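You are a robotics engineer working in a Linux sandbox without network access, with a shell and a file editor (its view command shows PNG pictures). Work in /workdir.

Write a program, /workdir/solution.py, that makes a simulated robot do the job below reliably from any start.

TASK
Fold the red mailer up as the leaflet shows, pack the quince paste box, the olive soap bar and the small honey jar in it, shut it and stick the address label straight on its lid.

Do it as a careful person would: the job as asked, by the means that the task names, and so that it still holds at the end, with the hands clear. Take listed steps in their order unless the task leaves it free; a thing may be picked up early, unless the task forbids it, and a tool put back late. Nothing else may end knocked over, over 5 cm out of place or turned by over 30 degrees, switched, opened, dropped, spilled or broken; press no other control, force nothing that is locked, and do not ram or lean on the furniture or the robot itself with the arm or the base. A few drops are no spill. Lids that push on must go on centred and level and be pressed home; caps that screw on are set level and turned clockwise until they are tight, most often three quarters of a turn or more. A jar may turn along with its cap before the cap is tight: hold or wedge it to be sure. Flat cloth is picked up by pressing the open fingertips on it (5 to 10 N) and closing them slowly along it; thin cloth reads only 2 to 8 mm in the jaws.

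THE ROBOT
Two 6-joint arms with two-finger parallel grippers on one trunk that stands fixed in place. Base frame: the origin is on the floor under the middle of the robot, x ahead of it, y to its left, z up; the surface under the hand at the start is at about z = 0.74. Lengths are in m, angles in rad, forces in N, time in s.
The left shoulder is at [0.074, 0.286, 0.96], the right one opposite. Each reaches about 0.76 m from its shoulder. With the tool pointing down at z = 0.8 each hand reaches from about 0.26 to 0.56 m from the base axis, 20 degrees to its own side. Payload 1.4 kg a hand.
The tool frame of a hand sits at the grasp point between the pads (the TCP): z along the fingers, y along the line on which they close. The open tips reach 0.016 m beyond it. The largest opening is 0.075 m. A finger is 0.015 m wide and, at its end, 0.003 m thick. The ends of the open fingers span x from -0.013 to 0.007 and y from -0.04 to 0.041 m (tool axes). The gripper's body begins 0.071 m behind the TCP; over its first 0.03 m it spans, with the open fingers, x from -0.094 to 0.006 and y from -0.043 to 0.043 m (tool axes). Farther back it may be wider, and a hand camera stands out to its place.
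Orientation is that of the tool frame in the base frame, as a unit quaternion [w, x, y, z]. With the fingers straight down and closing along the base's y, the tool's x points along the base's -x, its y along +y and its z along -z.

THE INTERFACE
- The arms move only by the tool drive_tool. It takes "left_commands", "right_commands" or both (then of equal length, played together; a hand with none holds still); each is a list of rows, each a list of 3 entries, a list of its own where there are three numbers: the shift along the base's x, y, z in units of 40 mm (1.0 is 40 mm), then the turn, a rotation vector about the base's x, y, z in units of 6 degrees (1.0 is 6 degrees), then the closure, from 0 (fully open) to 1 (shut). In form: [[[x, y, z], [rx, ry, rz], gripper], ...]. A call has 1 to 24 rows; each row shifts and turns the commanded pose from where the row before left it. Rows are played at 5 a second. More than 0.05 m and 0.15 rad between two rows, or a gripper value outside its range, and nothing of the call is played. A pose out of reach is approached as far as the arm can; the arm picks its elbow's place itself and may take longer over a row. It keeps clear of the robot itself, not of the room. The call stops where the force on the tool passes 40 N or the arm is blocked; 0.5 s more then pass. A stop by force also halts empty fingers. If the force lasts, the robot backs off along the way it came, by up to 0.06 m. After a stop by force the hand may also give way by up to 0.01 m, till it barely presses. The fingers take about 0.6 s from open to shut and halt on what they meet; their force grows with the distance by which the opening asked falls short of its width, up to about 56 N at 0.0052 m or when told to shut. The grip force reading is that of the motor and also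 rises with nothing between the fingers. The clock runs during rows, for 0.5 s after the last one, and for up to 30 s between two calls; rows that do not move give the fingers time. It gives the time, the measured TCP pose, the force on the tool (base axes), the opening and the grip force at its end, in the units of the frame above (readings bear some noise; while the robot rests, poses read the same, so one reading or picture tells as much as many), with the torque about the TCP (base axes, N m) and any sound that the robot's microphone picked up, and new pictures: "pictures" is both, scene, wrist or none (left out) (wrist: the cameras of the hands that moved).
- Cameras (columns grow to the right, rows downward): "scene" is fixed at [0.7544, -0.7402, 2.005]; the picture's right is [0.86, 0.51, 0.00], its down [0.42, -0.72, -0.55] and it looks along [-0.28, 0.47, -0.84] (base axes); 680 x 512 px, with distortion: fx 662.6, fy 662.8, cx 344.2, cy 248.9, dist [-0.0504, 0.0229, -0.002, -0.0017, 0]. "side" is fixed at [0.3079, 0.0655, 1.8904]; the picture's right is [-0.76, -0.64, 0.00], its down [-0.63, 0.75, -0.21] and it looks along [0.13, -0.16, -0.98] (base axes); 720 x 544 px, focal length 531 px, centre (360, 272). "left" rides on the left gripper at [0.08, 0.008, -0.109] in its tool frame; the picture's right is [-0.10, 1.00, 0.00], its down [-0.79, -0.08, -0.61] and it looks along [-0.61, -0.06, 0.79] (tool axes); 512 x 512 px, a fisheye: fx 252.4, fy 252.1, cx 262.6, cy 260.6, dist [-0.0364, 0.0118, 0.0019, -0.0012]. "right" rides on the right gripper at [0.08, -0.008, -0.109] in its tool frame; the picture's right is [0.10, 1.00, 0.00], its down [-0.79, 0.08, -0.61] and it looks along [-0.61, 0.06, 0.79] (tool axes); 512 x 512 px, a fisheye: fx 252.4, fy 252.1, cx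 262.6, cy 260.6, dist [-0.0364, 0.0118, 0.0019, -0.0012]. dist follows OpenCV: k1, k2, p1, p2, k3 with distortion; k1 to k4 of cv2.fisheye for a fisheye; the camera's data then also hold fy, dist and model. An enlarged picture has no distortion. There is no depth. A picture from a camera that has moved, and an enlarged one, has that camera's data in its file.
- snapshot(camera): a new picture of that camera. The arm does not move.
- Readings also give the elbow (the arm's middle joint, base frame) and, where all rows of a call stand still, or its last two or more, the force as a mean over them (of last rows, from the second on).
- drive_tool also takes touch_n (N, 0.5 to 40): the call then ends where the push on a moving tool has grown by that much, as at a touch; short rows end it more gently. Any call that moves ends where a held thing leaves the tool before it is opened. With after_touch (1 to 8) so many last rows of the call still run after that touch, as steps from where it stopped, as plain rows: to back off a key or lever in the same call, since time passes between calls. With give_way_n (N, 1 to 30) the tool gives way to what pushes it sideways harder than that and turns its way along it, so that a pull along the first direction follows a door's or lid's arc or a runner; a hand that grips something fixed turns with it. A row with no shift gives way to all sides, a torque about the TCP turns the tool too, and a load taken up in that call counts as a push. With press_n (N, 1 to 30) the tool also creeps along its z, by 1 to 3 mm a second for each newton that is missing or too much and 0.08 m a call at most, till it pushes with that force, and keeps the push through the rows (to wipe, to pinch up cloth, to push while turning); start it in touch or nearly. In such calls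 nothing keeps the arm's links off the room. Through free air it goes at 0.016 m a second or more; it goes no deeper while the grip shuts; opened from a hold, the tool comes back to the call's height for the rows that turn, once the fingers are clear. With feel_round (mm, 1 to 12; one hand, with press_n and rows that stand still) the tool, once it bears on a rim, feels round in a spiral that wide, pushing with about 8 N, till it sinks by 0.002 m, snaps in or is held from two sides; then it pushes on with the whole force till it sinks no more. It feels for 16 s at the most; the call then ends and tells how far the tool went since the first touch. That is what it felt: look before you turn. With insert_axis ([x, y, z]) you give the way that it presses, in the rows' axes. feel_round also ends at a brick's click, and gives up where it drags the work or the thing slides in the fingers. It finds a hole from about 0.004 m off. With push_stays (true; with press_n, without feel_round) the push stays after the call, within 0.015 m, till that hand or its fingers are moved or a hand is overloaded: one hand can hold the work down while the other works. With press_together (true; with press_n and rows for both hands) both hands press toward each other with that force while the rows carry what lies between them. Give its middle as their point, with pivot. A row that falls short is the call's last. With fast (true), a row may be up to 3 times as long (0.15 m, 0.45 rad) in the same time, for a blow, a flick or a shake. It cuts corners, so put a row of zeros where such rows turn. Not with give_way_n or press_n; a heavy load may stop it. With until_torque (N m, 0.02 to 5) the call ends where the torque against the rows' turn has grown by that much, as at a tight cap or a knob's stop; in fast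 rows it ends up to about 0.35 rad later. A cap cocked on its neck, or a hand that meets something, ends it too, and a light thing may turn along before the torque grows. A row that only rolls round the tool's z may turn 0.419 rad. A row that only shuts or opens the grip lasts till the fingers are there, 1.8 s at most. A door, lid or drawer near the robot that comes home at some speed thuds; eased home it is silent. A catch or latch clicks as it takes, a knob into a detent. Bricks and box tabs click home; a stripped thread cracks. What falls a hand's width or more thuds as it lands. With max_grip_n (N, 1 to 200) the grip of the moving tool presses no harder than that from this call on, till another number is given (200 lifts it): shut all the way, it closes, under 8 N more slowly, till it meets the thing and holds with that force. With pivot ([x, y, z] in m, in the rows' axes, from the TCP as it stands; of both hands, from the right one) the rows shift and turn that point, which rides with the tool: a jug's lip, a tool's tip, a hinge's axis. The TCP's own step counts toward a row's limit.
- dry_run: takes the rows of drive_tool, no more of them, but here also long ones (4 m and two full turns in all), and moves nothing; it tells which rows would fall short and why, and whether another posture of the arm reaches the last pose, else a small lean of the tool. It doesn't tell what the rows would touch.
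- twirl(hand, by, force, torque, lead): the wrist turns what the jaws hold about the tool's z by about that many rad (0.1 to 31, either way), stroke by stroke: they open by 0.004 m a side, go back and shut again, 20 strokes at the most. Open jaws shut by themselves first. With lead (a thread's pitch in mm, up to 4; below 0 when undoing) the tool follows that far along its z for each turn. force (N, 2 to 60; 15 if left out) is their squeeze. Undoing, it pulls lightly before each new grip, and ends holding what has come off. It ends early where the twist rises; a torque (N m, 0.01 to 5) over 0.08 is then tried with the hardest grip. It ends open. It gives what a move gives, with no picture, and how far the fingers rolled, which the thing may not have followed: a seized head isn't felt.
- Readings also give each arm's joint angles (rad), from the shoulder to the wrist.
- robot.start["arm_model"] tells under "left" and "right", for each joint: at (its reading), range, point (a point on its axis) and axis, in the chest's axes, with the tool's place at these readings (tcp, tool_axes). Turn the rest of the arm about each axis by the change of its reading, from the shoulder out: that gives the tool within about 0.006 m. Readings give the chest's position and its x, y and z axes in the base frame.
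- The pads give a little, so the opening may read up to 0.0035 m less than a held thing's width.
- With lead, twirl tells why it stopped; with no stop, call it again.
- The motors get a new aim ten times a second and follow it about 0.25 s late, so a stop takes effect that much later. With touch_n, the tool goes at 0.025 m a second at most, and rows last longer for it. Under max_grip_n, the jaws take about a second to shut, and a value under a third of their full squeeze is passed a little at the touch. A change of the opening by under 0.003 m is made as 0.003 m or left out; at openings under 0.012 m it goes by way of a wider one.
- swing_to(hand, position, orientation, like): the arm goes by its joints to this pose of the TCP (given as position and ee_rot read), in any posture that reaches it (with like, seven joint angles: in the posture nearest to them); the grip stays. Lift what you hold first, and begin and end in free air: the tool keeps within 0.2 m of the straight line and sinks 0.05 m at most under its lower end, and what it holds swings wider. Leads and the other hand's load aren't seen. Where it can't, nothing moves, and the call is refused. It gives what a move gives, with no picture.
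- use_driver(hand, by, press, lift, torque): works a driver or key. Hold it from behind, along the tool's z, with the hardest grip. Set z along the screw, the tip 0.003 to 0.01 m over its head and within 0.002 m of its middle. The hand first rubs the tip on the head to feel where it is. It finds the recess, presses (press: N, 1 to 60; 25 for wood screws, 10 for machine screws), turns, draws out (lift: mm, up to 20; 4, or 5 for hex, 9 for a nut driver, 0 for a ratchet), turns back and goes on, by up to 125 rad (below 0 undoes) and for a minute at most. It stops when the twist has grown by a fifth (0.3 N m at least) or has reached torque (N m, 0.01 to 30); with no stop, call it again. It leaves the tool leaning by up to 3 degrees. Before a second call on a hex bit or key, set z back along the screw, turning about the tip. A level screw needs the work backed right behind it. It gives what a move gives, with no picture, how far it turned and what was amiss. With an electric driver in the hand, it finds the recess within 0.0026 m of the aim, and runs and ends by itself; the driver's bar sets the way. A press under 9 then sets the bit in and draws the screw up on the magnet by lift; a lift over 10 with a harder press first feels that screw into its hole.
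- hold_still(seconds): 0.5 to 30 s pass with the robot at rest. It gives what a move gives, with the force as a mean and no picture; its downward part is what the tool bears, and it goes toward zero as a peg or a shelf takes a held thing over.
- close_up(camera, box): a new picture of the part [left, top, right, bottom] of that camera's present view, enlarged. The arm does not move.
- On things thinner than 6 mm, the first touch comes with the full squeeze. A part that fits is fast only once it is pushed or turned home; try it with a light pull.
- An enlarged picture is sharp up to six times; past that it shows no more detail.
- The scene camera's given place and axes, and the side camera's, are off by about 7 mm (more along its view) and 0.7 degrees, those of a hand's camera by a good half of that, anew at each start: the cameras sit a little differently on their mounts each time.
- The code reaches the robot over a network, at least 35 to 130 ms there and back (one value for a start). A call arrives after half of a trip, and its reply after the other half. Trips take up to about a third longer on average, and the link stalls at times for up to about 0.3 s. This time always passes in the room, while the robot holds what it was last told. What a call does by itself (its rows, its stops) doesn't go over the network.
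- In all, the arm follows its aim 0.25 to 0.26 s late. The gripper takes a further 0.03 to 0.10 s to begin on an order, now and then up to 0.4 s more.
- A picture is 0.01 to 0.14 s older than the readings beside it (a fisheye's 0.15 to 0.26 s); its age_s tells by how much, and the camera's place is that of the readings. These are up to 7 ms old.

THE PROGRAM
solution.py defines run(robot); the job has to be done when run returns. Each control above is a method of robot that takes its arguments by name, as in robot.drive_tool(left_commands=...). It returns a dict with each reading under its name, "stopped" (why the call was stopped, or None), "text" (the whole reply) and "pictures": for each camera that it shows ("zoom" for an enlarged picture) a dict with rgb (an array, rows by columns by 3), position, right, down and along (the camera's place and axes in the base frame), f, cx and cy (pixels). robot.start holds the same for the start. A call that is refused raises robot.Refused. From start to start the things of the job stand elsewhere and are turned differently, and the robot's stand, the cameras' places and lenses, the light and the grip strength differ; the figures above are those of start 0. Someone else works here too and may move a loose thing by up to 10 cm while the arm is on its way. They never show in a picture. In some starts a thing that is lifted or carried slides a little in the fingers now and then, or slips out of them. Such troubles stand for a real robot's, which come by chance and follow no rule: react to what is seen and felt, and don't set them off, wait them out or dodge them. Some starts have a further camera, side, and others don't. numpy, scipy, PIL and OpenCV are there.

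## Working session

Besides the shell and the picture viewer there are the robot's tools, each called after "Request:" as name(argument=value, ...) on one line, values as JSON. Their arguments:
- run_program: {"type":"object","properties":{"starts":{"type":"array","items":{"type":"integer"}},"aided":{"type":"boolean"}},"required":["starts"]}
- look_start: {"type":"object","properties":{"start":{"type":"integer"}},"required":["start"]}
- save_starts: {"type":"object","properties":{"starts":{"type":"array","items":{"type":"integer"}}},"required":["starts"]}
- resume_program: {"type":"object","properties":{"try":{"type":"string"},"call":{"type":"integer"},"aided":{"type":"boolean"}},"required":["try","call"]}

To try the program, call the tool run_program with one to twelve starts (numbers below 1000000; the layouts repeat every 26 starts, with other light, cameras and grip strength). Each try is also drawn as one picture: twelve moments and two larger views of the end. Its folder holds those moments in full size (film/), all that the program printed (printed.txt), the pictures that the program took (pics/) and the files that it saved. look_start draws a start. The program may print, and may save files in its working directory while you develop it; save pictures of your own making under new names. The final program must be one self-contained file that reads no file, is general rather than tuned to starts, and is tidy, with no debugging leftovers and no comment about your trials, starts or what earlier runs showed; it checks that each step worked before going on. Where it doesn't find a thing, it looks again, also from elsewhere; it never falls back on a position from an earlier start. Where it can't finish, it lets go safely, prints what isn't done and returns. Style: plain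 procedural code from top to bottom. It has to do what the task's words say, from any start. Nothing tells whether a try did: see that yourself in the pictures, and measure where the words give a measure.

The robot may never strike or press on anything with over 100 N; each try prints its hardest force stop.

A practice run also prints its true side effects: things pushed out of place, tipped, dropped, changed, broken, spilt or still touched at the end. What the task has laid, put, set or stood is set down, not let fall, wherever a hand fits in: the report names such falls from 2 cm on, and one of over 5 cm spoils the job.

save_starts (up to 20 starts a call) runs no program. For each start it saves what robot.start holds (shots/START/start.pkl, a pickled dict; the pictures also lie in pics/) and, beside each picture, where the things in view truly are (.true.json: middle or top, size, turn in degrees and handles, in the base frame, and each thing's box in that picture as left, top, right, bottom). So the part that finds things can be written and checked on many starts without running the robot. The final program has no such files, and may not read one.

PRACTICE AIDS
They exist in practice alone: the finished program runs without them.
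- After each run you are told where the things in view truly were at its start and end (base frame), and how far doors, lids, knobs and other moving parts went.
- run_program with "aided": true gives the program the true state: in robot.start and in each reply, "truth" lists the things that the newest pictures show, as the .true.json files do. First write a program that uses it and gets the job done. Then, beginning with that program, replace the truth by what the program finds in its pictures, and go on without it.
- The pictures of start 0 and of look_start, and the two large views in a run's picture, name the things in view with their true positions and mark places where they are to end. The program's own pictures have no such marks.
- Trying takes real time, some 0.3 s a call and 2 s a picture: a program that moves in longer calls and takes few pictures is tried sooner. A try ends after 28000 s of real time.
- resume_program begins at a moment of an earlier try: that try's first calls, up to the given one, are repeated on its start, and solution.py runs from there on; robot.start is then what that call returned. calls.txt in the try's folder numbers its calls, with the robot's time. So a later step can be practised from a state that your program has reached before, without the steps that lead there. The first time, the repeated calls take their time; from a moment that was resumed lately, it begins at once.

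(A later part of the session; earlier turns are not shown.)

```bash
cd /workdir; cat dev/core.py
```

```text
import re

import cv2
import numpy as np
from scipy.ndimage import map_coordinates
from scipy.optimize import least_squares
from scipy.spatial.transform import Rotation

HANDS = ('left', 'right')
TABLE = 0.74
X, Y, Z = np.eye(3)
S = {}


class Trouble(Exception):
    """The job cannot go on."""


class Balked(Exception):
    """A step did not go as planned and has to be begun again."""


# ---------------------------------------------------------------- geometry

def vec(*parts):
    return np.array(parts, float)


def unit(v):
    return np.asarray(v, float) / np.linalg.norm(v)


def cross(a, b):
    return np.stack([a[..., 1] * b[..., 2] - a[..., 2] * b[..., 1],
                     a[..., 2] * b[..., 0] - a[..., 0] * b[..., 2],
                     a[..., 0] * b[..., 1] - a[..., 1] * b[..., 0]], -1)


def turn(v):
    """Rotation matrix of a rotation vector."""
    return cv2.Rodrigues(np.asarray(v, float))[0]


def turn_of(R):
    return Rotation.from_matrix(R).as_rotvec()


def about(axis, degrees):
    return turn(np.asarray(axis, float) * np.radians(degrees))


def nearest_rotation(M):
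    u, _, vt = np.linalg.svd(M)
    return u @ vt


def wrap(degrees, period=360.0):
    return (degrees + period / 2) % period - period / 2


def tool_axes(along, closing):
    """Tool orientation with the fingers along one direction, closing along another."""
    z = unit(along)
    y = unit(closing - z * (z @ closing))
    return np.column_stack([cross(y, z), y, z])


def down(yaw=0.0, lean=0.0, roll=0.0):
    """Fingers down, the back of the hand toward yaw; lean swings the tips that way, roll to its left."""
    return about(Z, yaw) @ about(X, roll) @ about(Y, -lean) @ np.diag([-1.0, 1.0, -1.0])


# ---------------------------------------------------------------- arm model

JOINTS = [0, 1, 3, 4, 5, 6]
STIFFNESS = vec(80, 80, 80, 10, 10, 10)
BACKLASH = vec(3.6, 1.6, 1.1, 3.9, 4.0, 4.0) * 1e-3
SAG = vec(0, 0.5, 0, 8.0, 8.0, 0) * 1e-3
LAG_UP = vec(6.5, 23, 12.5, 18, 16, 15) * 1e-3
LAG_DOWN = vec(3.5, 20.5, 21, 14, 15, 14) * 1e-3


def new_arm(start, hand):
    model, chest = start['arm_model'][hand], np.array(start['chest position'])
    axes = np.array(model['axis'])[JOINTS]
    low, high = np.array(model['range'])[JOINTS].T
    arm = dict(hand=hand, at=np.array(model['at'])[JOINTS], low=low, high=high,
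               points=np.array(model['point'])[JOINTS] + chest,
               axes=axes / np.linalg.norm(axes, axis=1)[:, None],
               tcp=np.array(model['tcp']) + chest, R=nearest_rotation(np.array(model['tool_axes']).T),
               errors=np.zeros(18), way=np.zeros(6), trim=np.zeros(6), grip=0.0, push=np.zeros(3), twist=np.zeros(3),
               lag_up=LAG_UP.copy(), lag_down=LAG_DOWN.copy())
    arm['aim'] = np.array(start[hand + '_joint angles'])[JOINTS]
    arm['sent'] = arm['aim'].copy()
    arm['goal'] = chain(arm, arm['aim'])[:2]
    return arm


def chain(arm, q):
    """Tool pose, joint points and joint axes of the ideal arm."""
    R, t = np.eye(3), np.zeros(3)
    points, axes = np.empty((6, 3)), np.empty((6, 3))
    for i in range(6):
        points[i], axes[i] = R @ arm['points'][i] + t, R @ arm['axes'][i]
        R = R @ turn(arm['axes'][i] * (q[i] - arm['at'][i]))
        t = points[i] - R @ arm['points'][i]
    return R @ arm['tcp'] + t, R @ arm['R'], points, axes


def true_chain(arm, q, way=None, errors=None):
    """The same for the real arm, with its joint offsets, backlash, sag and mounting error."""
    errors = arm['errors'] if errors is None else errors
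    way = arm['way'] if way is None else way
    p, R, points, axes = chain(arm, q)
    weight = (axes * cross(p + R @ vec(-0.044, 0, -0.1) - points, -9.0 * Z)).sum(1)
    p, R, points, axes = chain(arm, q + errors[:6] - BACKLASH * way + SAG * weight)
    B, foot = turn(errors[6:9]), arm['points'][0]
    shift = foot + errors[9:12] - B @ foot
    return B @ p + shift, B @ R, points @ B.T + shift, axes @ B.T


def solve_joints(arm, p, R, seed=None):
    """Joint readings at which the real tool has this pose, and by how far it is missed."""
    q = (arm['aim'] if seed is None else seed).copy()
    for _ in range(30):
        at, axes_now, points, axes = true_chain(arm, q)
        miss = np.r_[p - at, 0.1 * turn_of(R @ axes_now.T)]
        if np.linalg.norm(miss) < 1e-4:
            break
        J = np.vstack([cross(axes, at - points).T, 0.1 * axes.T])
        free = np.ones(6, bool)
        for _ in range(2):
            step = free * (J.T @ np.linalg.solve((J * free) @ J.T + 2e-5 * np.eye(6), miss))
            free &= ~(((q <= arm['low'] + 0.0301) & (step < 0)) | ((q >= arm['high'] - 0.0301) & (step > 0)))
        moved = np.clip(q + step * min(1.0, 0.4 / (np.abs(step).max() + 1e-9)), arm['low'] + 0.03, arm['high'] - 0.03)
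        if np.abs(moved - q).max() < 1e-4:
            break
        q = moved
    return q, np.linalg.norm(miss)


def joints(hand):
    return np.array(S['reading'][hand + '_joint angles'])[JOINTS]


def pose(hand):
    """Where the tool really is."""
    return true_chain(S[hand], joints(hand))[:2]


def aimed(hand):
    """Where the tool was last told to be."""
    return S[hand]['goal']


def width(hand):
    return S['reading'][hand + '_gripper_width']


def force(hand):
    return np.array(S['reading'].get(hand + '_mean force', S['reading'][hand + '_ft_force']))


# ---------------------------------------------------------------- moving

TIP = vec(-0.002, 0, 0.014)


def order(arm, goal, push, twist):
    """Motor order that brings the tool to a pose against the joints' friction and adds a push and twist there."""
    q, miss = solve_joints(arm, *goal)
    S['miss'] = max(S.get('miss', 0), miss)
    way = np.clip(arm['way'] + (q - arm['aim']) / 0.004, -1, 1)
    arm['trim'] = arm['trim'] * np.exp(-np.abs(q - arm['aim']) / 0.1 - np.abs(way - arm['way']))
    q = q + BACKLASH * (way - arm['way'])
    arm.update(aim=q, way=way, goal=goal, push=push, twist=twist)
    p, _, points, axes = true_chain(arm, q)
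    lag = way * np.where(way > 0, arm['lag_up'], arm['lag_down'])
    wanted = q + lag + arm['trim'] + (cross(axes, p - points) @ push + axes @ twist) / STIFFNESS
    return np.clip(wanted, arm['low'] + 0.002, arm['high'] - 0.002)


def send(orders, grips, carrying=False, **options):
    """Plays joint orders of one or both arms as rows of drive_tool."""
    aims, rows = {hand: [] for hand in orders}, {hand: [] for hand in orders}
    for i in range(len(next(iter(orders.values())))):
        parts = 1
        for hand in orders:
            p0, R0 = chain(S[hand], S[hand]['sent'])[:2]
            p1, R1 = chain(S[hand], orders[hand][i])[:2]
            size = max(np.linalg.norm(p1 - p0) / 0.046, np.linalg.norm(turn_of(R1 @ R0.T)) / 0.14)
            parts = max(parts, int(np.ceil(size)))
        for hand in orders:
            p0, R0 = chain(S[hand], S[hand]['sent'])[:2]
            for q in np.linspace(S[hand]['sent'], orders[hand][i], parts + 1)[1:]:
                p1, R1 = chain(S[hand], q)[:2]
                aims[hand].append(q)
                rows[hand].append([((p1 - p0) / 0.04).tolist(), (np.degrees(turn_of(R1 @ R0.T)) / 6).tolist(),
                                   float(np.clip(grips[hand][i], 0, 1))])
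                p0, R0 = p1, R1
            S[hand]['sent'], S[hand]['grip'] = orders[hand][i], grips[hand][i]
    count = len(next(iter(rows.values())))
    for i in range(0, count, 24):
        extra = {key: value for key, value in options.items() if key != 'pictures' or i + 24 >= count}
        S['reading'] = S['robot'].drive_tool(**{hand + '_commands': rows[hand][i:i + 24] for hand in rows}, **extra)
        stop = S['reading']['stopped'] or ''
        if 'left the tool' in stop and not carrying:
            row = re.search(r'row (\d+)', stop)
            done = min(i + (int(row[1]) if row else 24), count - 1)
            orders = {hand: aims[hand][done:] if hand in aims else [S[hand]['sent']] * (count - done) for hand in HANDS}
            grips = {hand: [r[2] for r in rows[hand][done:]] if hand in rows else [S[hand]['grip']] * (count - done)
                     for hand in HANDS}
            for hand in HANDS:
                S[hand]['sent'] = joints(hand)
            return send(orders, grips, **options)
        if stop or any(hand + ' hand out of reach' in S['reading']['text'] for hand in orders):
            for hand in HANDS if stop else orders:
                start_afresh(hand, told=bool(stop))
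            raise Balked('the arm was held up')


def start_afresh(hand, told):
    """After a stop or a row that fell short: makes the measured pose the commanded one."""
    if not told:
        S['reading'] = S['robot'].swing_to(hand=hand, position=S['reading'][hand + '_position'],
                                           orientation=S['reading'][hand + '_ee_rot'])
    S[hand].update(sent=joints(hand), aim=joints(hand), goal=pose(hand), way=np.zeros(6), trim=np.zeros(6),
                   push=np.zeros(3), twist=np.zeros(3))


def way_point(p=None, R=None, grip=None, push=None, at=TIP, twist=None):
    """Brings the point at (tool axes) to p and pushes with it; what is left out stays as it is."""
    return dict(p=p, R=R, grip=grip, push=push, at=at, twist=twist)


def follow(paths, speed=0.12, rest=1, late=False, **options):
    """Moves one or both tools in step through their way points, in straight lines."""
    orders, grips = {hand: [] for hand in paths}, {hand: [] for hand in paths}
    for i in range(max(len(path) for path in paths.values())):
        legs, count = {}, 1
        for hand, path in paths.items():
            if i >= len(path):
                continue
            arm, at = S[hand], path[i]['at']
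            p, R = arm['goal']
            a = dict(p=p + R @ at, R=R, grip=(grips[hand] or [arm['grip']])[-1], push=arm['push'], twist=arm['twist'])
            b = {**a, **{key: value for key, value in path[i].items() if value is not None}}
            if path[i]['push'] is not None and path[i]['twist'] is None:
                b['twist'] = cross(b['R'] @ at, b['push'])
            legs[hand] = a, b, turn_of(b['R'] @ R.T)
            size = max(np.linalg.norm(b['p'] - a['p']), 0.25 * np.linalg.norm(legs[hand][2]))
            count = max(count, int(np.ceil(max(size / (0.2 * speed), np.linalg.norm(b['push'] - a['push']) / 6) - 0.01)))
        for t in np.arange(1, count + 1) / count:
            for hand in paths:
                if hand not in legs:
                    orders[hand].append((orders[hand] or [S[hand]['sent']])[-1])
                    grips[hand].append((grips[hand] or [S[hand]['grip']])[-1])
                    continue
                a, b, spin = legs[hand]
                now = {key: a[key] + t * (b[key] - a[key]) for key in ('p', 'grip', 'push', 'twist')}
                R = turn(t * spin) @ a['R']
                orders[hand].append(order(S[hand], (now['p'] - R @ b['at'], R), now['push'], now['twist']))
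                grips[hand].append(now['grip'])
    for hand in paths:
        orders[hand] += orders[hand][-1:] * rest
        grips[hand] += grips[hand][-1:] * rest
        if late:
            grips[hand] = [S[hand]['grip']] + grips[hand][:-2] + grips[hand][-1:]
    return send(orders, grips, **options)


def move(hand, p=None, R=None, grip=None, push=None, at=TIP, **options):
    return follow({hand: [way_point(p, R, grip, push, at)]}, **options)


def settle(*hands, within=0.001, tries=3):
    """Takes out what friction has left of the error, in free air."""
    for _ in range(tries):
        orders = {}
        for hand in hands:
            arm = S[hand]
            if np.linalg.norm(pose(hand)[0] - aimed(hand)[0]) < within:
                continue
            error = arm['aim'] - joints(hand)
            back = (np.abs(error) > 0.0025) & (error * arm['way'] < 0)
            arm['trim'] = np.where(back, 0.0, arm['trim'] + error * (error * arm['way'] >= 0))
            arm['way'] = np.where(back, np.sign(error), arm['way'])
            arm['trim'] -= back * 0.15 * arm['way'] * arm['lag_up']
            arm['aim'] = solve_joints(arm, *arm['goal'])[0]
            orders[hand] = [order(arm, arm['goal'], arm['push'], arm['twist'])] * 2
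        if not orders:
            return
        send(orders, {hand: [S[hand]['grip']] * 2 for hand in orders})


def tip(hand, at=TIP):
    p, R = pose(hand)
    return p + R @ at
```

```bash
cd /workdir; cat dev/fold.py
```

```text
from dbg import *
MM=1e-3
def spot(x,y,z=0.0):
    B,o=S['box']; return o+B@vec(x,y,z)*MM
def held(yaw=0.0,lean=0.0,roll=0.0):
    return S['box'][0]@down(yaw,lean,roll)
def way(x,y,z=0.0): return S['box'][0]@vec(x,y,z)
def box_frame(x,y,yaw): return about(Z,yaw),vec(x,y,TABLE)
def box_pose():
    B,o=S['box']; return vec(o[0],o[1],np.degrees(np.arctan2(B[1,0],B[0,0])))
PIV={'front wall':(0,-61.5),'back wall':(0,61.5),'left outer wall':(-98.3,0),'right outer wall':(98.3,0)}
def true_box():
    T=S['robot'].truth; m=T['red mailer']; n=m['n']; yaw=[m['yaw']]; c=np.array(m['centre'][:2])
    if all(k in T and T[k]['n']==n for k in('left outer wall','right outer wall')):
        d=np.array(T['right outer wall']['pivot'])-T['left outer wall']['pivot']; yaw+=[m['yaw']+wrap(np.degrees(np.arctan2(d[1],d[0]))-m['yaw'])]*2
    S['box']=box_frame(*c,np.mean(yaw))
def sb(tag,*h): st(tag,*h,frame=S['box'])
def closure(opening): return 1-opening/75.0
def corner(lean):
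    return vec(np.interp(lean,[-4,4],[-0.009,0.006]),0,0.014)

def press_on(hand,x,y,R,opening=0.0,press=16.0,at=TIP,z=3.0,height=60):
    travel(hand,spot(x,y,height),R,closure(opening),at)
    follow({hand:[way_point(spot(x,y,z+15),at=at),way_point(spot(x,y,z+5),at=at),way_point(spot(x,y,z),at=at),way_point(push=-press*Z,at=at)]})
def let_go(hand,height=0.06,at=TIP):
    p,R=aimed(hand)
    follow({hand:[way_point(push=0*Z,at=at),way_point(p+R@at+height*Z,at=at)]},speed=.12,rest=0)
def drag(hand,target,at=TIP,press=9.0,lean=None):
    B0,o0=S['box']; start=box_pose(); p,R=aimed(hand); rel=B0.T@(p+R@at-o0); Rr=B0.T@R
    d=np.array(target)-start; n=int(max(abs(d[2])/10,np.hypot(*d[:2])/.03))+1; path=[way_point(push=-press*Z,at=at)]
    for t in np.arange(1,n+1)/n:
        B,o=box_frame(*(start+t*d)); path.append(way_point(o+B@rel,B@Rr,push=-press*Z,at=at))
    follow({hand:path},speed=.1); S['box']=B,o

def lift_edge(hand,hinge,out,length,R,top=38,grip_n=9,press=20):
    side=np.sign(R[:,1]@out); axis=cross(out,Z); opening=min(length+0.010,0.075); gap=(opening-length)/2
    end=corner(np.degrees(np.arcsin(-R[2,0])))
    inner=end-side*(opening/2+0.0015)*Y
    pin=hinge-out*(gap+0.0015)+0.003*Z
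    R0=about(axis,-2.3)@R
    travel(hand,pin+0.05*Z,R0,closure(opening/MM),inner)
    follow({hand:[way_point(pin+0.008*Z,at=inner)]},speed=.1); settle(hand)
    follow({hand:[way_point(pin,at=inner),way_point(push=-press*Z,at=inner+side*0.008*Y)]},speed=.04)
    inner=inner+side*gap/2*Y
    follow({hand:[way_point(pin,R0,1,at=inner)]},rest=3,max_grip_n=grip_n)
    follow({hand:[way_point(pin,about(axis,a)@R,push=-press*Z,at=inner) for a in (10,25,top)]},speed=.12); brief('rolled',hand)
    w=width(hand)
    follow({hand:[way_point(pin,about(axis,16)@R,push=-press*Z,at=inner),way_point(pin+0.002*Z,push=0*Z,at=inner)]},speed=.15)
    follow({hand:[way_point(grip=0,at=inner),way_point(pin+0.02*Z,at=inner),way_point(pin+0.06*Z,R,at=inner)]},speed=.12,max_grip_n=200,rest=0)
    return w
def arc(hinge,out,r,a,R,moment=0.0,off=4.5,grip=1):
    t=np.radians(a); along=out*np.cos(t)+Z*np.sin(t); normal=Z*np.cos(t)-out*np.sin(t)
    p=hinge+0.0015*Z+(along*r-normal*off)*MM
    p[2]=max(p[2],TABLE+0.004)
    return way_point(p,R,grip,normal*moment/(r*MM))


def reach(hand,p,R,at=TIP):
    arm=S[hand]; seed=arm['at'].copy()
    d=p[:2]-arm['points'][0][:2]
    seed[:]=np.arctan2(d[1],d[0])*arm['axes'][0][2],0.5,1.4,1.2,1.57,0
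    q,miss=solve_joints(arm,p-R@at,R,seed)
    return q if miss<1e-3 else None
def route(hand,p,R,grip=None,at=TIP):
    arm=S[hand]; q=reach(hand,p,R,at); p0,R0=aimed(hand); p0=p0+R0@at
    if q is None: q=solve_joints(arm,p-R@at,R)[0]; raise Trouble(f'unreachable {hand} {p*1000}')
    n=int(np.abs(q-arm['aim']).max()/0.4)+1
    return [way_point(p0+t*(p-p0),true_chain(arm,arm['aim']+t*(q-arm['aim']))[1] if t<1 else R,grip,0*Z,at) for t in np.arange(1,n+1)/n]
def travel(hand,p,R,grip=None,at=TIP,**options):
    return follow({hand:route(hand,p,R,grip,at)},speed=.22,rest=0,**options)
def azimuth(hand,p):
    d=p[:2]-S[hand]['points'][0][:2]; return np.degrees(np.arctan2(d[1],d[0]))
def outward(hand,p,least=0.0):
    d=p[:2]-S[hand]['points'][0][:2]
    lean=np.clip((np.linalg.norm(d)-0.39)/0.0042,least,45)
    return down(azimuth(hand,p),lean),corner(lean)
OTHER=dict(left='right',right='left')
SIDE=dict(left=1,right=-1)
MIDDLE=vec(0,55,0)
CATCHES=[((205,-56.2),(0,1)),((128,158),(-.82,.57)),((82,266),(-1,0)),((-140,113),(.48,-.87)),((-205,56.2),(0,-1)),((-151.5,-90),(1,0)),((112,-121),(0,1))]
def balls(hand,q):
    p,R,points,_=true_chain(S[hand],q)
    on_tool=np.array([(-44,0,-90),(-25,0,-40),(-2,0,6),(80,0,-115),(-64,65,-45),(-64,-65,-45)])*MM
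    return np.vstack([p+on_tool@R.T,points[3:],np.linspace(points[3],points[2],6)[1:]]),vec(30,18,5,28,10,10,62,47,50,30,30,30,30,45)*MM
def clearance(hand,q,other=None):
    a,ra=balls(hand,q); b,rb=balls(OTHER[hand],S[OTHER[hand]]['aim'] if other is None else other)
    return (np.linalg.norm(a[:,None]-b,axis=2)-ra[:,None]-rb).min()
def stroke_plan(hand,pivot,holder,point,inward,spin):
    """How far this hand can turn the blank by pulling one point of its rim round"""
    path=[]
    if (point-0.015*inward)[0]<0.345: return path
    for a in np.linspace(0,spin,int(abs(spin)/7)+2):
        T=about(Z,a); p=pivot+T@(point-0.005*inward-pivot); R,at=outward(hand,p)
        q=reach(hand,p+0.01*Z,R,at)
        if p[0]<0.27 or q is None or clearance(hand,q,holder)<0.025 or (T@inward)@R[:,0]<-0.5: break
        path.append((a,p,R,T@inward))
    return path
def turn_blank(spin):
    pivot=spot(*MIDDLE); m=vec(np.sign(spin),1,1); hand='left' if spin>0 else 'right'
    R,at=outward(OTHER[hand],pivot,30); holder=reach(OTHER[hand],pivot,R,at)
    path=max([stroke_plan(hand,pivot,holder,spot(*(vec(x,y,0)*m)),way(*(vec(u,v,0)*m)),spin) for (x,y),(u,v) in CATCHES],key=len)
    print('stroke',hand,path[-1][0],path[0][1]*1000,path[-1][1]*1000)
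    press_on(OTHER[hand],*MIDDLE[:2],R,0,4,at)
    _,p,Rp,inward=path[0]
    travel(hand,p-0.012*inward+0.06*Z,Rp,1)
    follow({hand:[way_point(p-0.012*inward+0.010*Z),way_point(p-0.012*inward+0.002*Z,push=-2*Z)]},speed=.1); sb('down',hand)
    follow({hand:[way_point(p+0.002*Z,R_,push=u*2-2*Z) for a,p,R_,u in path]},speed=.1); sb('pushed',hand,OTHER[hand])
    follow({hand:[way_point(tip(hand)-0.01*path[-1][3]+0.01*Z,push=0*Z),way_point(path[-1][1]+0.07*Z)],
            OTHER[hand]:[way_point(push=0*Z,at=at),way_point(pivot+0.07*Z,at=at)]},speed=.15,rest=0)
    stow(*HANDS)
def shift_blank(move_by):
    c=spot(*MIDDLE,)+0.003*Z; hand='left' if c[1]+move_by[1]/2>0 else 'right'
    end=c+1.4*move_by; R,at=outward(hand,max(c,end,key=lambda p:np.linalg.norm(p[:2]-S[hand]['points'][0][:2])))
    press_on(hand,*MIDDLE[:2],R,0,4,at)
    follow({hand:[way_point(push=2.2*unit(move_by)-4*Z,at=at),way_point(end,at=at)]},speed=.08); sb('shifted',hand)
    follow({hand:[way_point(tip(hand,at),push=0*Z,at=at),way_point(tip(hand,at)+0.06*Z,at=at)]},rest=0)
    stow(hand)
def stow(*hands):
    follow({hand:route(hand,vec(.33,.3*SIDE[hand],.9),down(0)) for hand in hands},speed=.25,rest=0)
def place_blank(x,y,yaw):
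    for i in range(8):
        true_box(); spin=wrap(yaw-box_pose()[2]); B,o=box_frame(x,y,yaw); d=o+B@MIDDLE*MM-spot(*MIDDLE); print('place',box_pose()*[1000,1000,1],d*1000)
        if np.linalg.norm(d)>(.015 if abs(spin)<5 else .03): shift_blank(d)
        elif abs(spin)>=5: turn_blank(spin)
        else: return
def brief(tag,hand):
    B,o=S['box']; print(tag,(B.T@(tip(hand)-o)*1000).round().astype(int),'e',(B.T@(pose(hand)[0]-aimed(hand)[0])*1000).round().astype(int),'w%.0f'%(width(hand)*1000),angles(),f'MISS{S["miss"]*1000:.0f}' if S.get('miss',0)>1e-3 else ''); S['miss']=0
OUT=dict(left=-1,right=1)
def at_side(hand,s,y,z): return spot(OUT[hand]*s,y,z)
def mirrored(hand,yaw=0,lean=0,roll=0): return held(90+OUT[hand]*yaw,lean,OUT[hand]*roll)
def holder_point(hand,z,press=0.0,s=52,y=-4):
    return way_point(at_side(hand,s,y,z),mirrored(hand,-18,30,7),1,-press*Z,corner(30))
def hold_base(hand,press=14):
    w=holder_point(hand,110,s=62,y=-20); travel(hand,w['p'],w['R'],1,w['at'])
    follow({hand:[holder_point(hand,40,y=-8),holder_point(hand,12),holder_point(hand,5),holder_point(hand,5,press)]})
def leave_base(hand):
    follow({hand:[holder_point(hand,5),holder_point(hand,40,y=-8),holder_point(hand,110,s=62,y=-20),holder_point(hand,130,s=170,y=-25)]},speed=.15,rest=0)
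def ear_point(hand,end,e,attitude,push=0,off=0,r=37,h=25,wall=86):
    t,w=np.radians([e,wall]); up=vec(0,end*np.cos(w),np.sin(w)); inward=vec(0,-end*np.sin(w),np.cos(w))
    along=X*np.cos(t)+inward*np.sin(t); n=inward*np.cos(t)-X*np.sin(t)
    p=vec(95,end*61.5,1.5)+h*up+r*along-(off+6)*n
    return way_point(at_side(hand,*p),mirrored(hand,*attitude),1,way(OUT[hand]*n[0],*n[1:])*push)
def ear_paths(hand,top=150):
    E=lambda *a,**k: ear_point(hand,*a,**k)
    W=lambda s,y,z,attitude: way_point(at_side(hand,s,y,z),mirrored(hand,*attitude),1,0*Z)
    front=[W(135,-128,95,(-42,0,45)),W(118,-126,27,(-42,0,45)),E(-1,-30,(-45,0,45)),E(-1,-5,(-45,0,43)),E(-1,25,(-42,0,40),.3),E(-1,60,(-25,0,40),.5),E(-1,90,(-15,3,42),1),E(-1,120,(-10,5,37),1),E(-1,top,(-8,6,33),1)]
    over=[E(-1,120,(-10,5,37)),E(-1,90,(-12,5,42),off=8),W(135,-15,50,(-8,8,42)),W(175,0,70,(-5,15,45)),W(185,126,70,(-5,24,50))]
    back=[W(120,125,28,(-5,22,50)),E(1,-30,(-5,16,48)),E(1,-5,(-2,13,46)),E(1,25,(-2,8,42),.3),E(1,60,(-12,3,42),.5),E(1,90,(-25,0,43),1),E(1,120,(-40,3,42),1),E(1,top+9,(-52,5,42),1)]
    out=[E(1,120,(-40,0,42)),E(1,90,(-25,0,45),off=8),W(135,5,60,(-20,5,42)),W(200,0,95,(0,15,45))]
    return front,over,back,out
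def fold_ears(hand):
    front,over,back,out=ear_paths(hand)
    travel(hand,front[0]['p'],front[0]['R'],1)
    follow({hand:front[:2]+front[1:]},speed=.12,rest=12); brief('front',hand)
    follow({hand:over+back[:1]},speed=.18,rest=0)
    follow({hand:back},speed=.12,rest=12); brief('back',hand)
    follow({hand:out},speed=.18,rest=0); brief('rel',hand)
def heading(degrees): return vec(np.cos(np.radians(degrees)),np.sin(np.radians(degrees)))
def side_point(outer,top,inner,r,off=4.5):
    n=heading(outer+top+inner+90)
    return vec(98.3,1.5)+63*heading(outer)+6.7*heading(outer+top)+r*heading(outer+top+inner)-off*n,n
def fork(hand,s,z,opening,lean,roll,push=(0,0),y=-3):
    at=corner(lean)+OUT[hand]*opening/2*MM*Y
    return way_point(at_side(hand,s,y,z),mirrored(hand,0,lean,roll),closure(opening),way(OUT[hand]*push[0],0,push[1]),at)
def curl_point(outer,curl,r,off):
    top=np.interp(curl,[0,60,180],[0,12,90]); return side_point(outer,top,curl-top,r,off)
def straddle(hand,outer,curl,r,d,lean=25):
    p,n=curl_point(outer,curl,r,2.5); m=heading(outer+90); q=vec(98.3,1.5)+d*heading(outer)-3.0*m
    inner=(45+1.0*curl)/r; arm=(p-(98.3,1.5))@heading(outer+curl)
    support=max(0,(170-inner*arm)/d); gap=q-p
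    return fork(hand,*p,np.linalg.norm(gap),lean,np.clip(np.degrees(np.arctan2(-gap[1],gap[0])),6,58),inner*n+support*m)
def side_paths(hand):
    F=lambda *a,**k: fork(hand,*a,**k)
    under=[F(241,4,0,15,45),F(220,4,0,15,45)]
    lift=[F(*curl_point(o,c,r,4.5)[0],w,25,roll,curl_point(o,c,r,4.5)[1]*m) for o,c,r,w,roll,m in[(8,20,48,0,50,.5),(25,28,40,0,55,1.2),(45,34,39,0,55,1.2),(65,36,39,0,48,1.3),(66,36,39,64,48,1.3)]]
    curl=[straddle(hand,*x) for x in[(82,40,41,45),(92,52,42,45),(92,75,42,42),(91,100,42,40),(90,125,41,37),(89,150,40,33),(89,168,38,29)]]
    return under,lift,curl
def carry(x,y,yaw):
    stow('right')
    travel('left',spot(0,-61.5,100),held(0,15),closure(40)); follow({'left':[way_point(spot(0,-61.5,33))]},speed=.1); settle('left')
    move('left',grip=1,max_grip_n=15,rest=3); brief('pinch','left')
    start=box_pose(); d=vec(x,y,yaw)-start; path=[]
    for t in np.linspace(0,1,10)[1:]:
        S['box']=box_frame(*(start+t*d)); path.append(way_point(spot(0,-61.5,33),held(0,15)))
    follow({'left':path},speed=.15); settle('left'); brief('turned','left')
    move('left',grip=closure(30),max_grip_n=200); move('left',spot(0,-70,120)); true_box()
    stow('left')
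def lift_sides():
    for hand in HANDS:
        lift_edge(hand,at_side(hand,168,-5,0),way(OUT[hand],0),.0603,mirrored(hand,0,30)); true_box()
        travel(hand,at_side(hand,200,-20,120),mirrored(hand,0,20,30),1)
def roll_side(hand):
    under,lift,curl=side_paths(hand); o=OTHER[hand]
    w=fork(hand,250,50,0,15,45); travel(hand,w['p'],w['R'],1,w['at']); follow({hand:[fork(hand,243,12,0,15,45)]},speed=.15,rest=0)
    follow({hand:under},speed=.05,rest=0)
    follow({hand:lift[:-1]},speed=.12,rest=0); brief('lift',hand)
    lag=0*Z
    for w in lift[-1:]+curl:
        follow({hand:[{**w,'p':w['p']+lag}]},speed=.07,late=True)
        e=tip(hand,w['at'])-w['p']; lag=np.clip(lag-0.7*e,-.015,.015); brief(f"curl {(S['box'][0].T@e*1000).round()}",hand)
def lid_chain(B,lid,tk,d,roll,m=0):
    p=vec(61.5,1.5)+63*heading(B)+119.7*heading(B+lid)+(55.7-d)*heading(B+lid+tk); n=heading(B+lid+tk+90); p=p-4.5*n
    return way_point(spot(0,p[0],max(p[1],4)),held(0,0,-roll),1,way(0,*n)*m)
def wall_angle(hand,hinge,out):
    d=tip(hand)-hinge-0.0015*Z; return np.degrees(np.arctan2(d[2],d@out)+0.0045/np.hypot(d[2],d@out))
def overbend(hand,hinge,out,R,top):
    a=top-6
    for i in range(6):
        follow({hand:[arc(hinge,out,52,a,R,.75)]},speed=.08,rest=5)
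        now=wall_angle(hand,hinge,out); print('  bend',round(a),round(now),angles().split('box')[0]); a=min(a+0.7*max(0,top-now),top+25)
def back_wall():
    press_on('right',0,-42,held(0,0,52),z=5)
    h,u=spot(0,61.5),way(0,1)
    P=lambda r,a,roll,m=0: arc(h,u,r,a,held(0,0,-roll),m)
    follow({'left':[way_point(spot(0,315,50),held(0,0,-45),1),P(250,3,45)]},speed=.15,rest=0)
    follow({'left':[P(248,0,45),P(230,0,45)]},speed=.05,rest=0)
    follow({'left':[lid_chain(*x) for x in[(5,5,20,14,52,.5),(15,13,22,28,60,1),(35,28,20,28,60,1.5),(55,43,20,28,60,2),(68,53,20,28,55,2)]]},speed=.12,rest=0); brief('s1','left')
    follow({'left':[lid_chain(*x) for x in[(55,43,20,28,60),(35,28,20,28,65),(20,15,18,28,65)]]+[P(130,16,65)]},speed=.2,rest=0)
    follow({'left':[P(52,18,65),P(52,40,65,.15),P(52,65,60,.25),P(52,90,50,.35),P(52,110,42,.5),P(52,130,35,.6)]},speed=.1,rest=0)
    overbend('left',h,u,held(0,0,-30),166)
    follow({'left':[P(52,115,40),P(52,90,50),P(52,60,60),P(100,40,60)]},speed=.15,rest=0); brief('rel','left')
    let_go('right',.03); true_box()
    travel('right',spot(25,-140,50),held(0,0,45),1)
def front_wall():
    follow({'left':[way_point(spot(-40,200,110),held(0,10,-45)),way_point(spot(-150,170,210),held(0,25,-10)),way_point(spot(-150,-25,210),held(0,25,10)),way_point(spot(-50,-20,70))]},speed=.22,rest=0)
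    press_on('left',-50,20,held(0,25,12),at=corner(25),height=30); brief('hold','left')
    h,u=spot(25,-61.5),way(0,-1)
    P=lambda r,a,roll,m=0: arc(h,u,r,a,held(0,0,roll),m)
    follow({'right':[way_point(spot(25,-140,50),held(0,0,45),1),P(75,10,45)]},speed=.15,rest=0)
    follow({'right':[P(73,0,45),P(54,0,45)]},speed=.05,rest=0)
    follow({'right':[P(53,20,50,.1),P(52,40,55,.15),P(52,65,55,.25),P(52,90,55,.3),P(52,110,55,.4),P(52,130,55,.45)]},speed=.1,rest=0)
    overbend('right',h,u,held(0,0,50),170)
    follow({'right':[P(52,120,50),P(52,90,50),P(60,60,45),P(100,60,45)]},speed=.15,rest=0); brief('rel','right')
    follow({'left':[way_point(push=0*Z),way_point(spot(-50,10,25)),way_point(spot(-50,-10,110))]},speed=.15,rest=0); true_box()
def seat_ears(hand):
    travel(hand,at_side(hand,95,0,100),mirrored(hand,0,30,5),closure(45))
    for end,R in((1,mirrored(hand,0,30,5)),(-1,mirrored(hand,0,15,12))):
        P=lambda y,z,opening=None,push=0*Z: way_point(at_side(hand,95,end*y,z),R,opening if opening is None else closure(opening),push)
        follow({hand:[P(30,65),P(30,40)]},speed=.1,rest=0)
        follow({hand:[P(30,40,0)]},rest=3,max_grip_n=6); brief('ear',hand)
        follow({hand:[P(24,29,push=way(0,-end,-4))]},speed=.04,rest=10); brief('seated',hand)
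        follow({hand:[P(24,29,45)]},speed=.05,rest=2,max_grip_n=200); brief('open',hand)
    follow({hand:[P(10,100)]},speed=.15,rest=0)
def clicks(): return sum(l.count('click') for l in S['reading']['text'].split('\n') if l.startswith('heard'))
def lock_side(hand):
    F=lambda *a,**k: fork(hand,*a,**k)
    follow({hand:[F(68,36,34,25,6),F(68,5,34,25,4,(0,-8))],OTHER[hand]:[holder_point(OTHER[hand],5,9)]},speed=.05,rest=2); brief('low',hand)
    follow({hand:[F(70,5,32,25,4),F(90,5,9,25,0),way_point(grip=1)]},speed=.05,rest=4); brief('foot',hand)
    follow({hand:[F(87,5,16,25,0),F(87,22,16,25,0)]},speed=.05,rest=1); brief('up',hand)
    move(hand,grip=1,rest=4); brief('full',hand)
    follow({hand:[way_point(push=-16*Z)]},rest=6,max_grip_n=7); brief('drag',hand)
    follow({hand:[way_point(push=0*Z),way_point(grip=closure(26))]},rest=2,max_grip_n=200)
    R=mirrored(hand,0,25,0); P=lambda z,push=0,g=None: way_point(at_side(hand,93,0,z),R,g,-push*Z,corner(25))
    follow({hand:[P(20),P(85)]},speed=.1,rest=0); follow({hand:[P(80,0,1)]},rest=3); brief('over',hand)
    follow({hand:[P(67),P(67,20)]},speed=.05,rest=3); brief('press',hand)
    follow({hand:[P(67),P(110)]},speed=.1,rest=0)
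```

```bash
cd /workdir; cat dev/shut.py; echo ------; cat dev/dbg.py; echo ------; cat solution.py
```

```text
from fold import *
SLOTS={'quince paste box':('left',(-44,4),90,25,45,18,8),'olive soap bar':('left',(26,-19),0,10,42,18,8),'small honey jar':('right',(38,30),90,36,44,38,14)}
def margin(hand,p,R,at=TIP):
    q=reach(hand,p,R,at); return -1 if q is None else np.minimum(q-S[hand]['low'],S[hand]['high']-q).min()
def pack(name,centre,yaw):
    hand,(x,y),slot_yaw,lean,wide,tall,grip_n=SLOTS[name]; at=corner(lean); z=max(4,tall-24)*MM
    p=vec(*centre[:2],TABLE+z)
    yaws=[yaw,yaw+180] if tall<30 else [azimuth(hand,p)]
    R=max([down(a,lean) for a in yaws],key=lambda R:margin(hand,p,R,at)); p=p-R[:,0]*vec(1,1,0)*-0.004
    travel(hand,p+.08*Z,R,0,at); follow({hand:[way_point(p+.03*Z,at=at)]},rest=0); settle(hand)
    follow({hand:[way_point(p,at=at)]},speed=.06); follow({hand:[way_point(grip=1,at=at)]},rest=4,max_grip_n=grip_n); brief('grip',hand)
    follow({hand:[way_point(p+.10*Z,at=at)]},rest=0,carrying=True)
    R=held(slot_yaw,lean); p=spot(x,y,3)+z*Z-R[:,0]*vec(1,1,0)*-0.004
    travel(hand,p+.10*Z-way(0,.015),R,at=at,carrying=True); follow({hand:[way_point(p+.03*Z,at=at)]},speed=.08,rest=0,carrying=True); settle(hand)
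    follow({hand:[way_point(p,at=at),way_point(push=-1.5*Z,at=at)]},speed=.04,rest=2); brief('set',hand)
    follow({hand:[way_point(grip=closure(wide+8),push=0*Z,at=at)]},rest=2,max_grip_n=200)
    follow({hand:[way_point(p+.04*Z,at=at),way_point(p+.12*Z-way(0,.02),at=at)]},rest=0); stow(hand)
def lid_axes(b):
    """along the lid from its hinge, and its inner normal, at b degrees from shut"""
    return vec(0,*heading(180-b)),vec(0,*heading(270-b))
HINGE=vec(0,62.5,64.5)
def wing_point(hand,b,w,r,d,off=0):
    along,inner=lid_axes(b); c,s=heading(w); out=c*X+s*inner; normal=c*inner-s*X
    return HINGE+87*X+r*along+d*out-off*normal,along,out,normal
def side_way(hand,v): return way(OUT[hand]*v[0],*v[1:])
def wing_pinch(hand,b,w,opening,back=0,slant=40,moment=0):
    p,along,out,normal=wing_point(hand,b,w,80,35); c,s=heading(slant); axis=c*along+s*out
    R=tool_axes(side_way(hand,-axis),OUT[hand]*side_way(hand,normal))
    if R[:,0]@side_way(hand,out)<0: R=R@about(Z,180)
    return way_point(at_side(hand,*(p+back*axis)),R,closure(opening),0*Z,twist=moment*OUT[hand]*cross(side_way(hand,out),side_way(hand,normal))*OUT[hand])
def both(f,steps): return {hand:[f(hand,*x) for x in steps] for hand in HANDS}
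def crease_wings():
    w=both(wing_pinch,[(92,0,55,55)]); follow({h:route(h,w[h][0]['p'],w[h][0]['R'],w[h][0]['grip']) for h in HANDS},speed=.22,rest=0)
    follow(both(wing_pinch,[(92,0,55)]),speed=.08); follow(both(wing_pinch,[(92,0,0)]),rest=3); brief('pinch','left'); brief('pinch','right')
    follow(both(wing_pinch,[(88,w,0,0,40,.2) for w in (15,30,45,60,75,85,95)]),speed=.15,rest=15); brief('turned','left'); brief('turned','right')
    follow(both(wing_pinch,[(90,w,0) for w in (75,55)]),speed=.15,rest=0)
    follow(both(wing_pinch,[(90,50,30),(90,50,30,60)]),speed=.15,rest=0); brief('off','left')
def wing_push(hand,b,w,push=0,off=4):
    p,_,_,normal=wing_point(hand,b,w,80,36,off)
    return way_point(at_side(hand,*p),mirrored(hand,-10,20,45),1,side_way(hand,normal)*push)
def tuck_wings():
    w=both(wing_push,[(90,45,0,45)]); follow({h:route(h,w[h][0]['p'],w[h][0]['R'],1) for h in HANDS},speed=.22,rest=0)
    for steps in([(90,45),(90,75,2),(90,105,4)],[(75,106,4),(60,106,4)],[(48,104,4),(38,102,4)],[(38,90,0),(38,90,0,45)]):
        follow(both(wing_push,steps),speed=.08); brief('wings','left')
def tuck_points(b,t,a,c):
    hinge=HINGE[1:]+119.7*heading(180-b); n=heading(270-b+t)
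    return hinge+a*heading(180-b+t)-1.5*n,n,hinge-c*heading(180-b)+1.5*heading(90-b)
def tuck_fork(hand,p,opening,roll,push=(0,0),lean=8):
    at=corner(lean)-OUT[hand]*opening/2*MM*Y
    return way_point(spot(0,*p),held(90+OUT[hand]*90,lean,-OUT[hand]*roll),closure(opening),way(0,*push),at)
def tuck_push(hand,b,t,a,roll,push,off=0):
    p,n,_=tuck_points(b,t,a,0); return tuck_fork(hand,p-off*n,60,roll,n*push)
def tuck_straddle(hand,b,t,a,c,down=0):
    p,n,q=tuck_points(b,t,a,c); gap=q-p
    return tuck_fork(hand,p,np.linalg.norm(gap),np.degrees(np.arctan2(gap[1],gap[0])),(0,-down))
------
import pickle, time, copy, os
from core import *
np.set_printoptions(precision=1,suppress=True,linewidth=220)
class Spy:
    def __init__(s,robot,n0=0): s._r=robot; s.n=n0; s.log=[]; s.start=robot.start; s.Refused=robot.Refused; s.truth={}; s.t0=time.time(); s.note(robot.start)
    def note(s,r):
        for t in r.get('truth',[]): s.truth[t['name'].replace('red mailer ','')]=dict(t,n=s.n)
    def __getattr__(s,k):
        f=getattr(s._r,k)
        def g(**a):
            r=f(**a); s.n+=1; s.note(r); r.pop('truth',None)
            s.log.append(dict(n=s.n,call=k,r={x:y for x,y in r.items() if x!='pictures'},arms={h:{x:np.copy(S[h][x]) for x in('aim','sent','way','push','trim')} for h in HANDS if h in S}))
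            if r.get('stopped'): print('  !! call',s.n,'stopped',r['stopped'])
            for line in r.get('text','').split('\n'):
                if 'out of reach' in line and k!='dry_run': print('  !! call',s.n,line[:260])
            for line in r.get('text','').split('\n'):
                if k in('drive_tool','hold_still') and not line.startswith(('left','right','chest','time','stopped')) and line.strip(): print('  ~~ call',s.n,line[:150])
            return r
        return g
def begin(robot,ck=None,n=None):
    if ck:
        d=pickle.load(open(ck,'rb')); S.update(d); S['robot']=Spy(robot,n or d['n']); S['reading']={**S['reading'],**robot.start}
    else:
        S['robot']=Spy(robot); S['reading']=robot.start; S['start']=robot.start
        for h in HANDS: S[h]=new_arm(robot.start,h)
def ck(name):
    d={k:v for k,v in S.items() if k!='robot'}; d['n']=S['robot'].n
    pickle.dump(d,open(f'ck_{name}.pkl','wb')); print(f'== ck {name} call {d["n"]} t={S["reading"].get("time_s")} real={time.time()-S["robot"].t0:.0f}')
def end(): pickle.dump(S['robot'].log,open('log.pkl','wb'))
SH=dict(zip(['front wall','back wall','left front ear','right front ear','left back ear','right back ear','left outer wall','left wall top','left inner wall','right outer wall','right wall top','right inner wall','lid','left lid wing','right lid wing','tuck flap'],'F B lf rf lb rb LO LT LI RO RT RI lid lw rw tk'.split()))
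def angles():
    T=S['robot'].truth; n=max([t['n'] for t in T.values()]+[0]); s=' '.join(f"{v}={T[k]['now']:.0f}" for k,v in SH.items() if k in T and T[k]['n']==n and abs(T[k]['now'])>0.5)
    m=T.get('red mailer')
    return s+(f" box{(np.array(m['centre'])*1000).round().astype(int).tolist()} y{m['yaw']:.0f} t{m['tilt']}" if m else '')
def st(tag,*hands,frame=None):
    s=f'[{S["robot"].n}] {tag}:'
    for h in hands:
        p,R=pose(h); a=aimed(h)[0]; B,o=frame if frame else (np.eye(3),np.zeros(3))
        s+=f' {h[0]} {B.T@(tip(h)-o)*1000} e{B.T@(p-a)*1000} r{B.T@np.degrees(turn_of(R@aimed(h)[1].T))} F{B.T@force(h)} w{width(h)*1000:.1f}'
    print(' '.join(s.split()),angles(),f'MISS{S["miss"]*1000:.0f}' if S.get('miss',0)>1e-3 else ''); S['miss']=0
def zoom(cam,p,half):
    c=S['start']['pictures'][cam]; v=np.array(p)-c['position']; z=v@c['along']; u=v@c['right']/z*c['f']+c['cx']; w=v@c['down']/z*c['f']+c['cy']; hw=half/z*c['f']
    H,W=c['rgb'].shape[:2]
    return S['robot'].close_up(camera=cam,box=[max(0,int(u-hw*1.33)),max(0,int(w-hw)),min(W,int(u+hw*1.33)),min(H,int(w+hw))])
def main(f):
    def run(robot):
        try: f(robot)
        except (Balked,Trouble) as e:
            import traceback; print(''.join(traceback.format_tb(e.__traceback__)[1:3]),repr(e))
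        finally: end(); ck('z')
    return run
def setup6(robot):
    begin(robot); E=pickle.load(open('/workdir/dev/err6.pkl','rb'))
    for h in HANDS: S[h]['errors']=E[h]; S[h]['goal']=pose(h)
------
import sys
sys.path.insert(0,'/workdir/dev')
from fold import *
@main
def run(robot):
    begin(robot,'/workdir/runs/056_start6/ck_z.pkl'); true_box()
    travel('right',at_side('right',200,-25,130),mirrored('right',0,20,10),1)
    leave_base('left'); hold_base('right',press=20); true_box()
    roll_side('left'); ck('h'); lock_side('left'); ck('i')
    travel('left',at_side('left',200,-25,130),mirrored('left',0,20,10),1)
    leave_base('right'); stow(*HANDS); true_box(); ck('j')
    S['robot'].snapshot(camera='scene')
```

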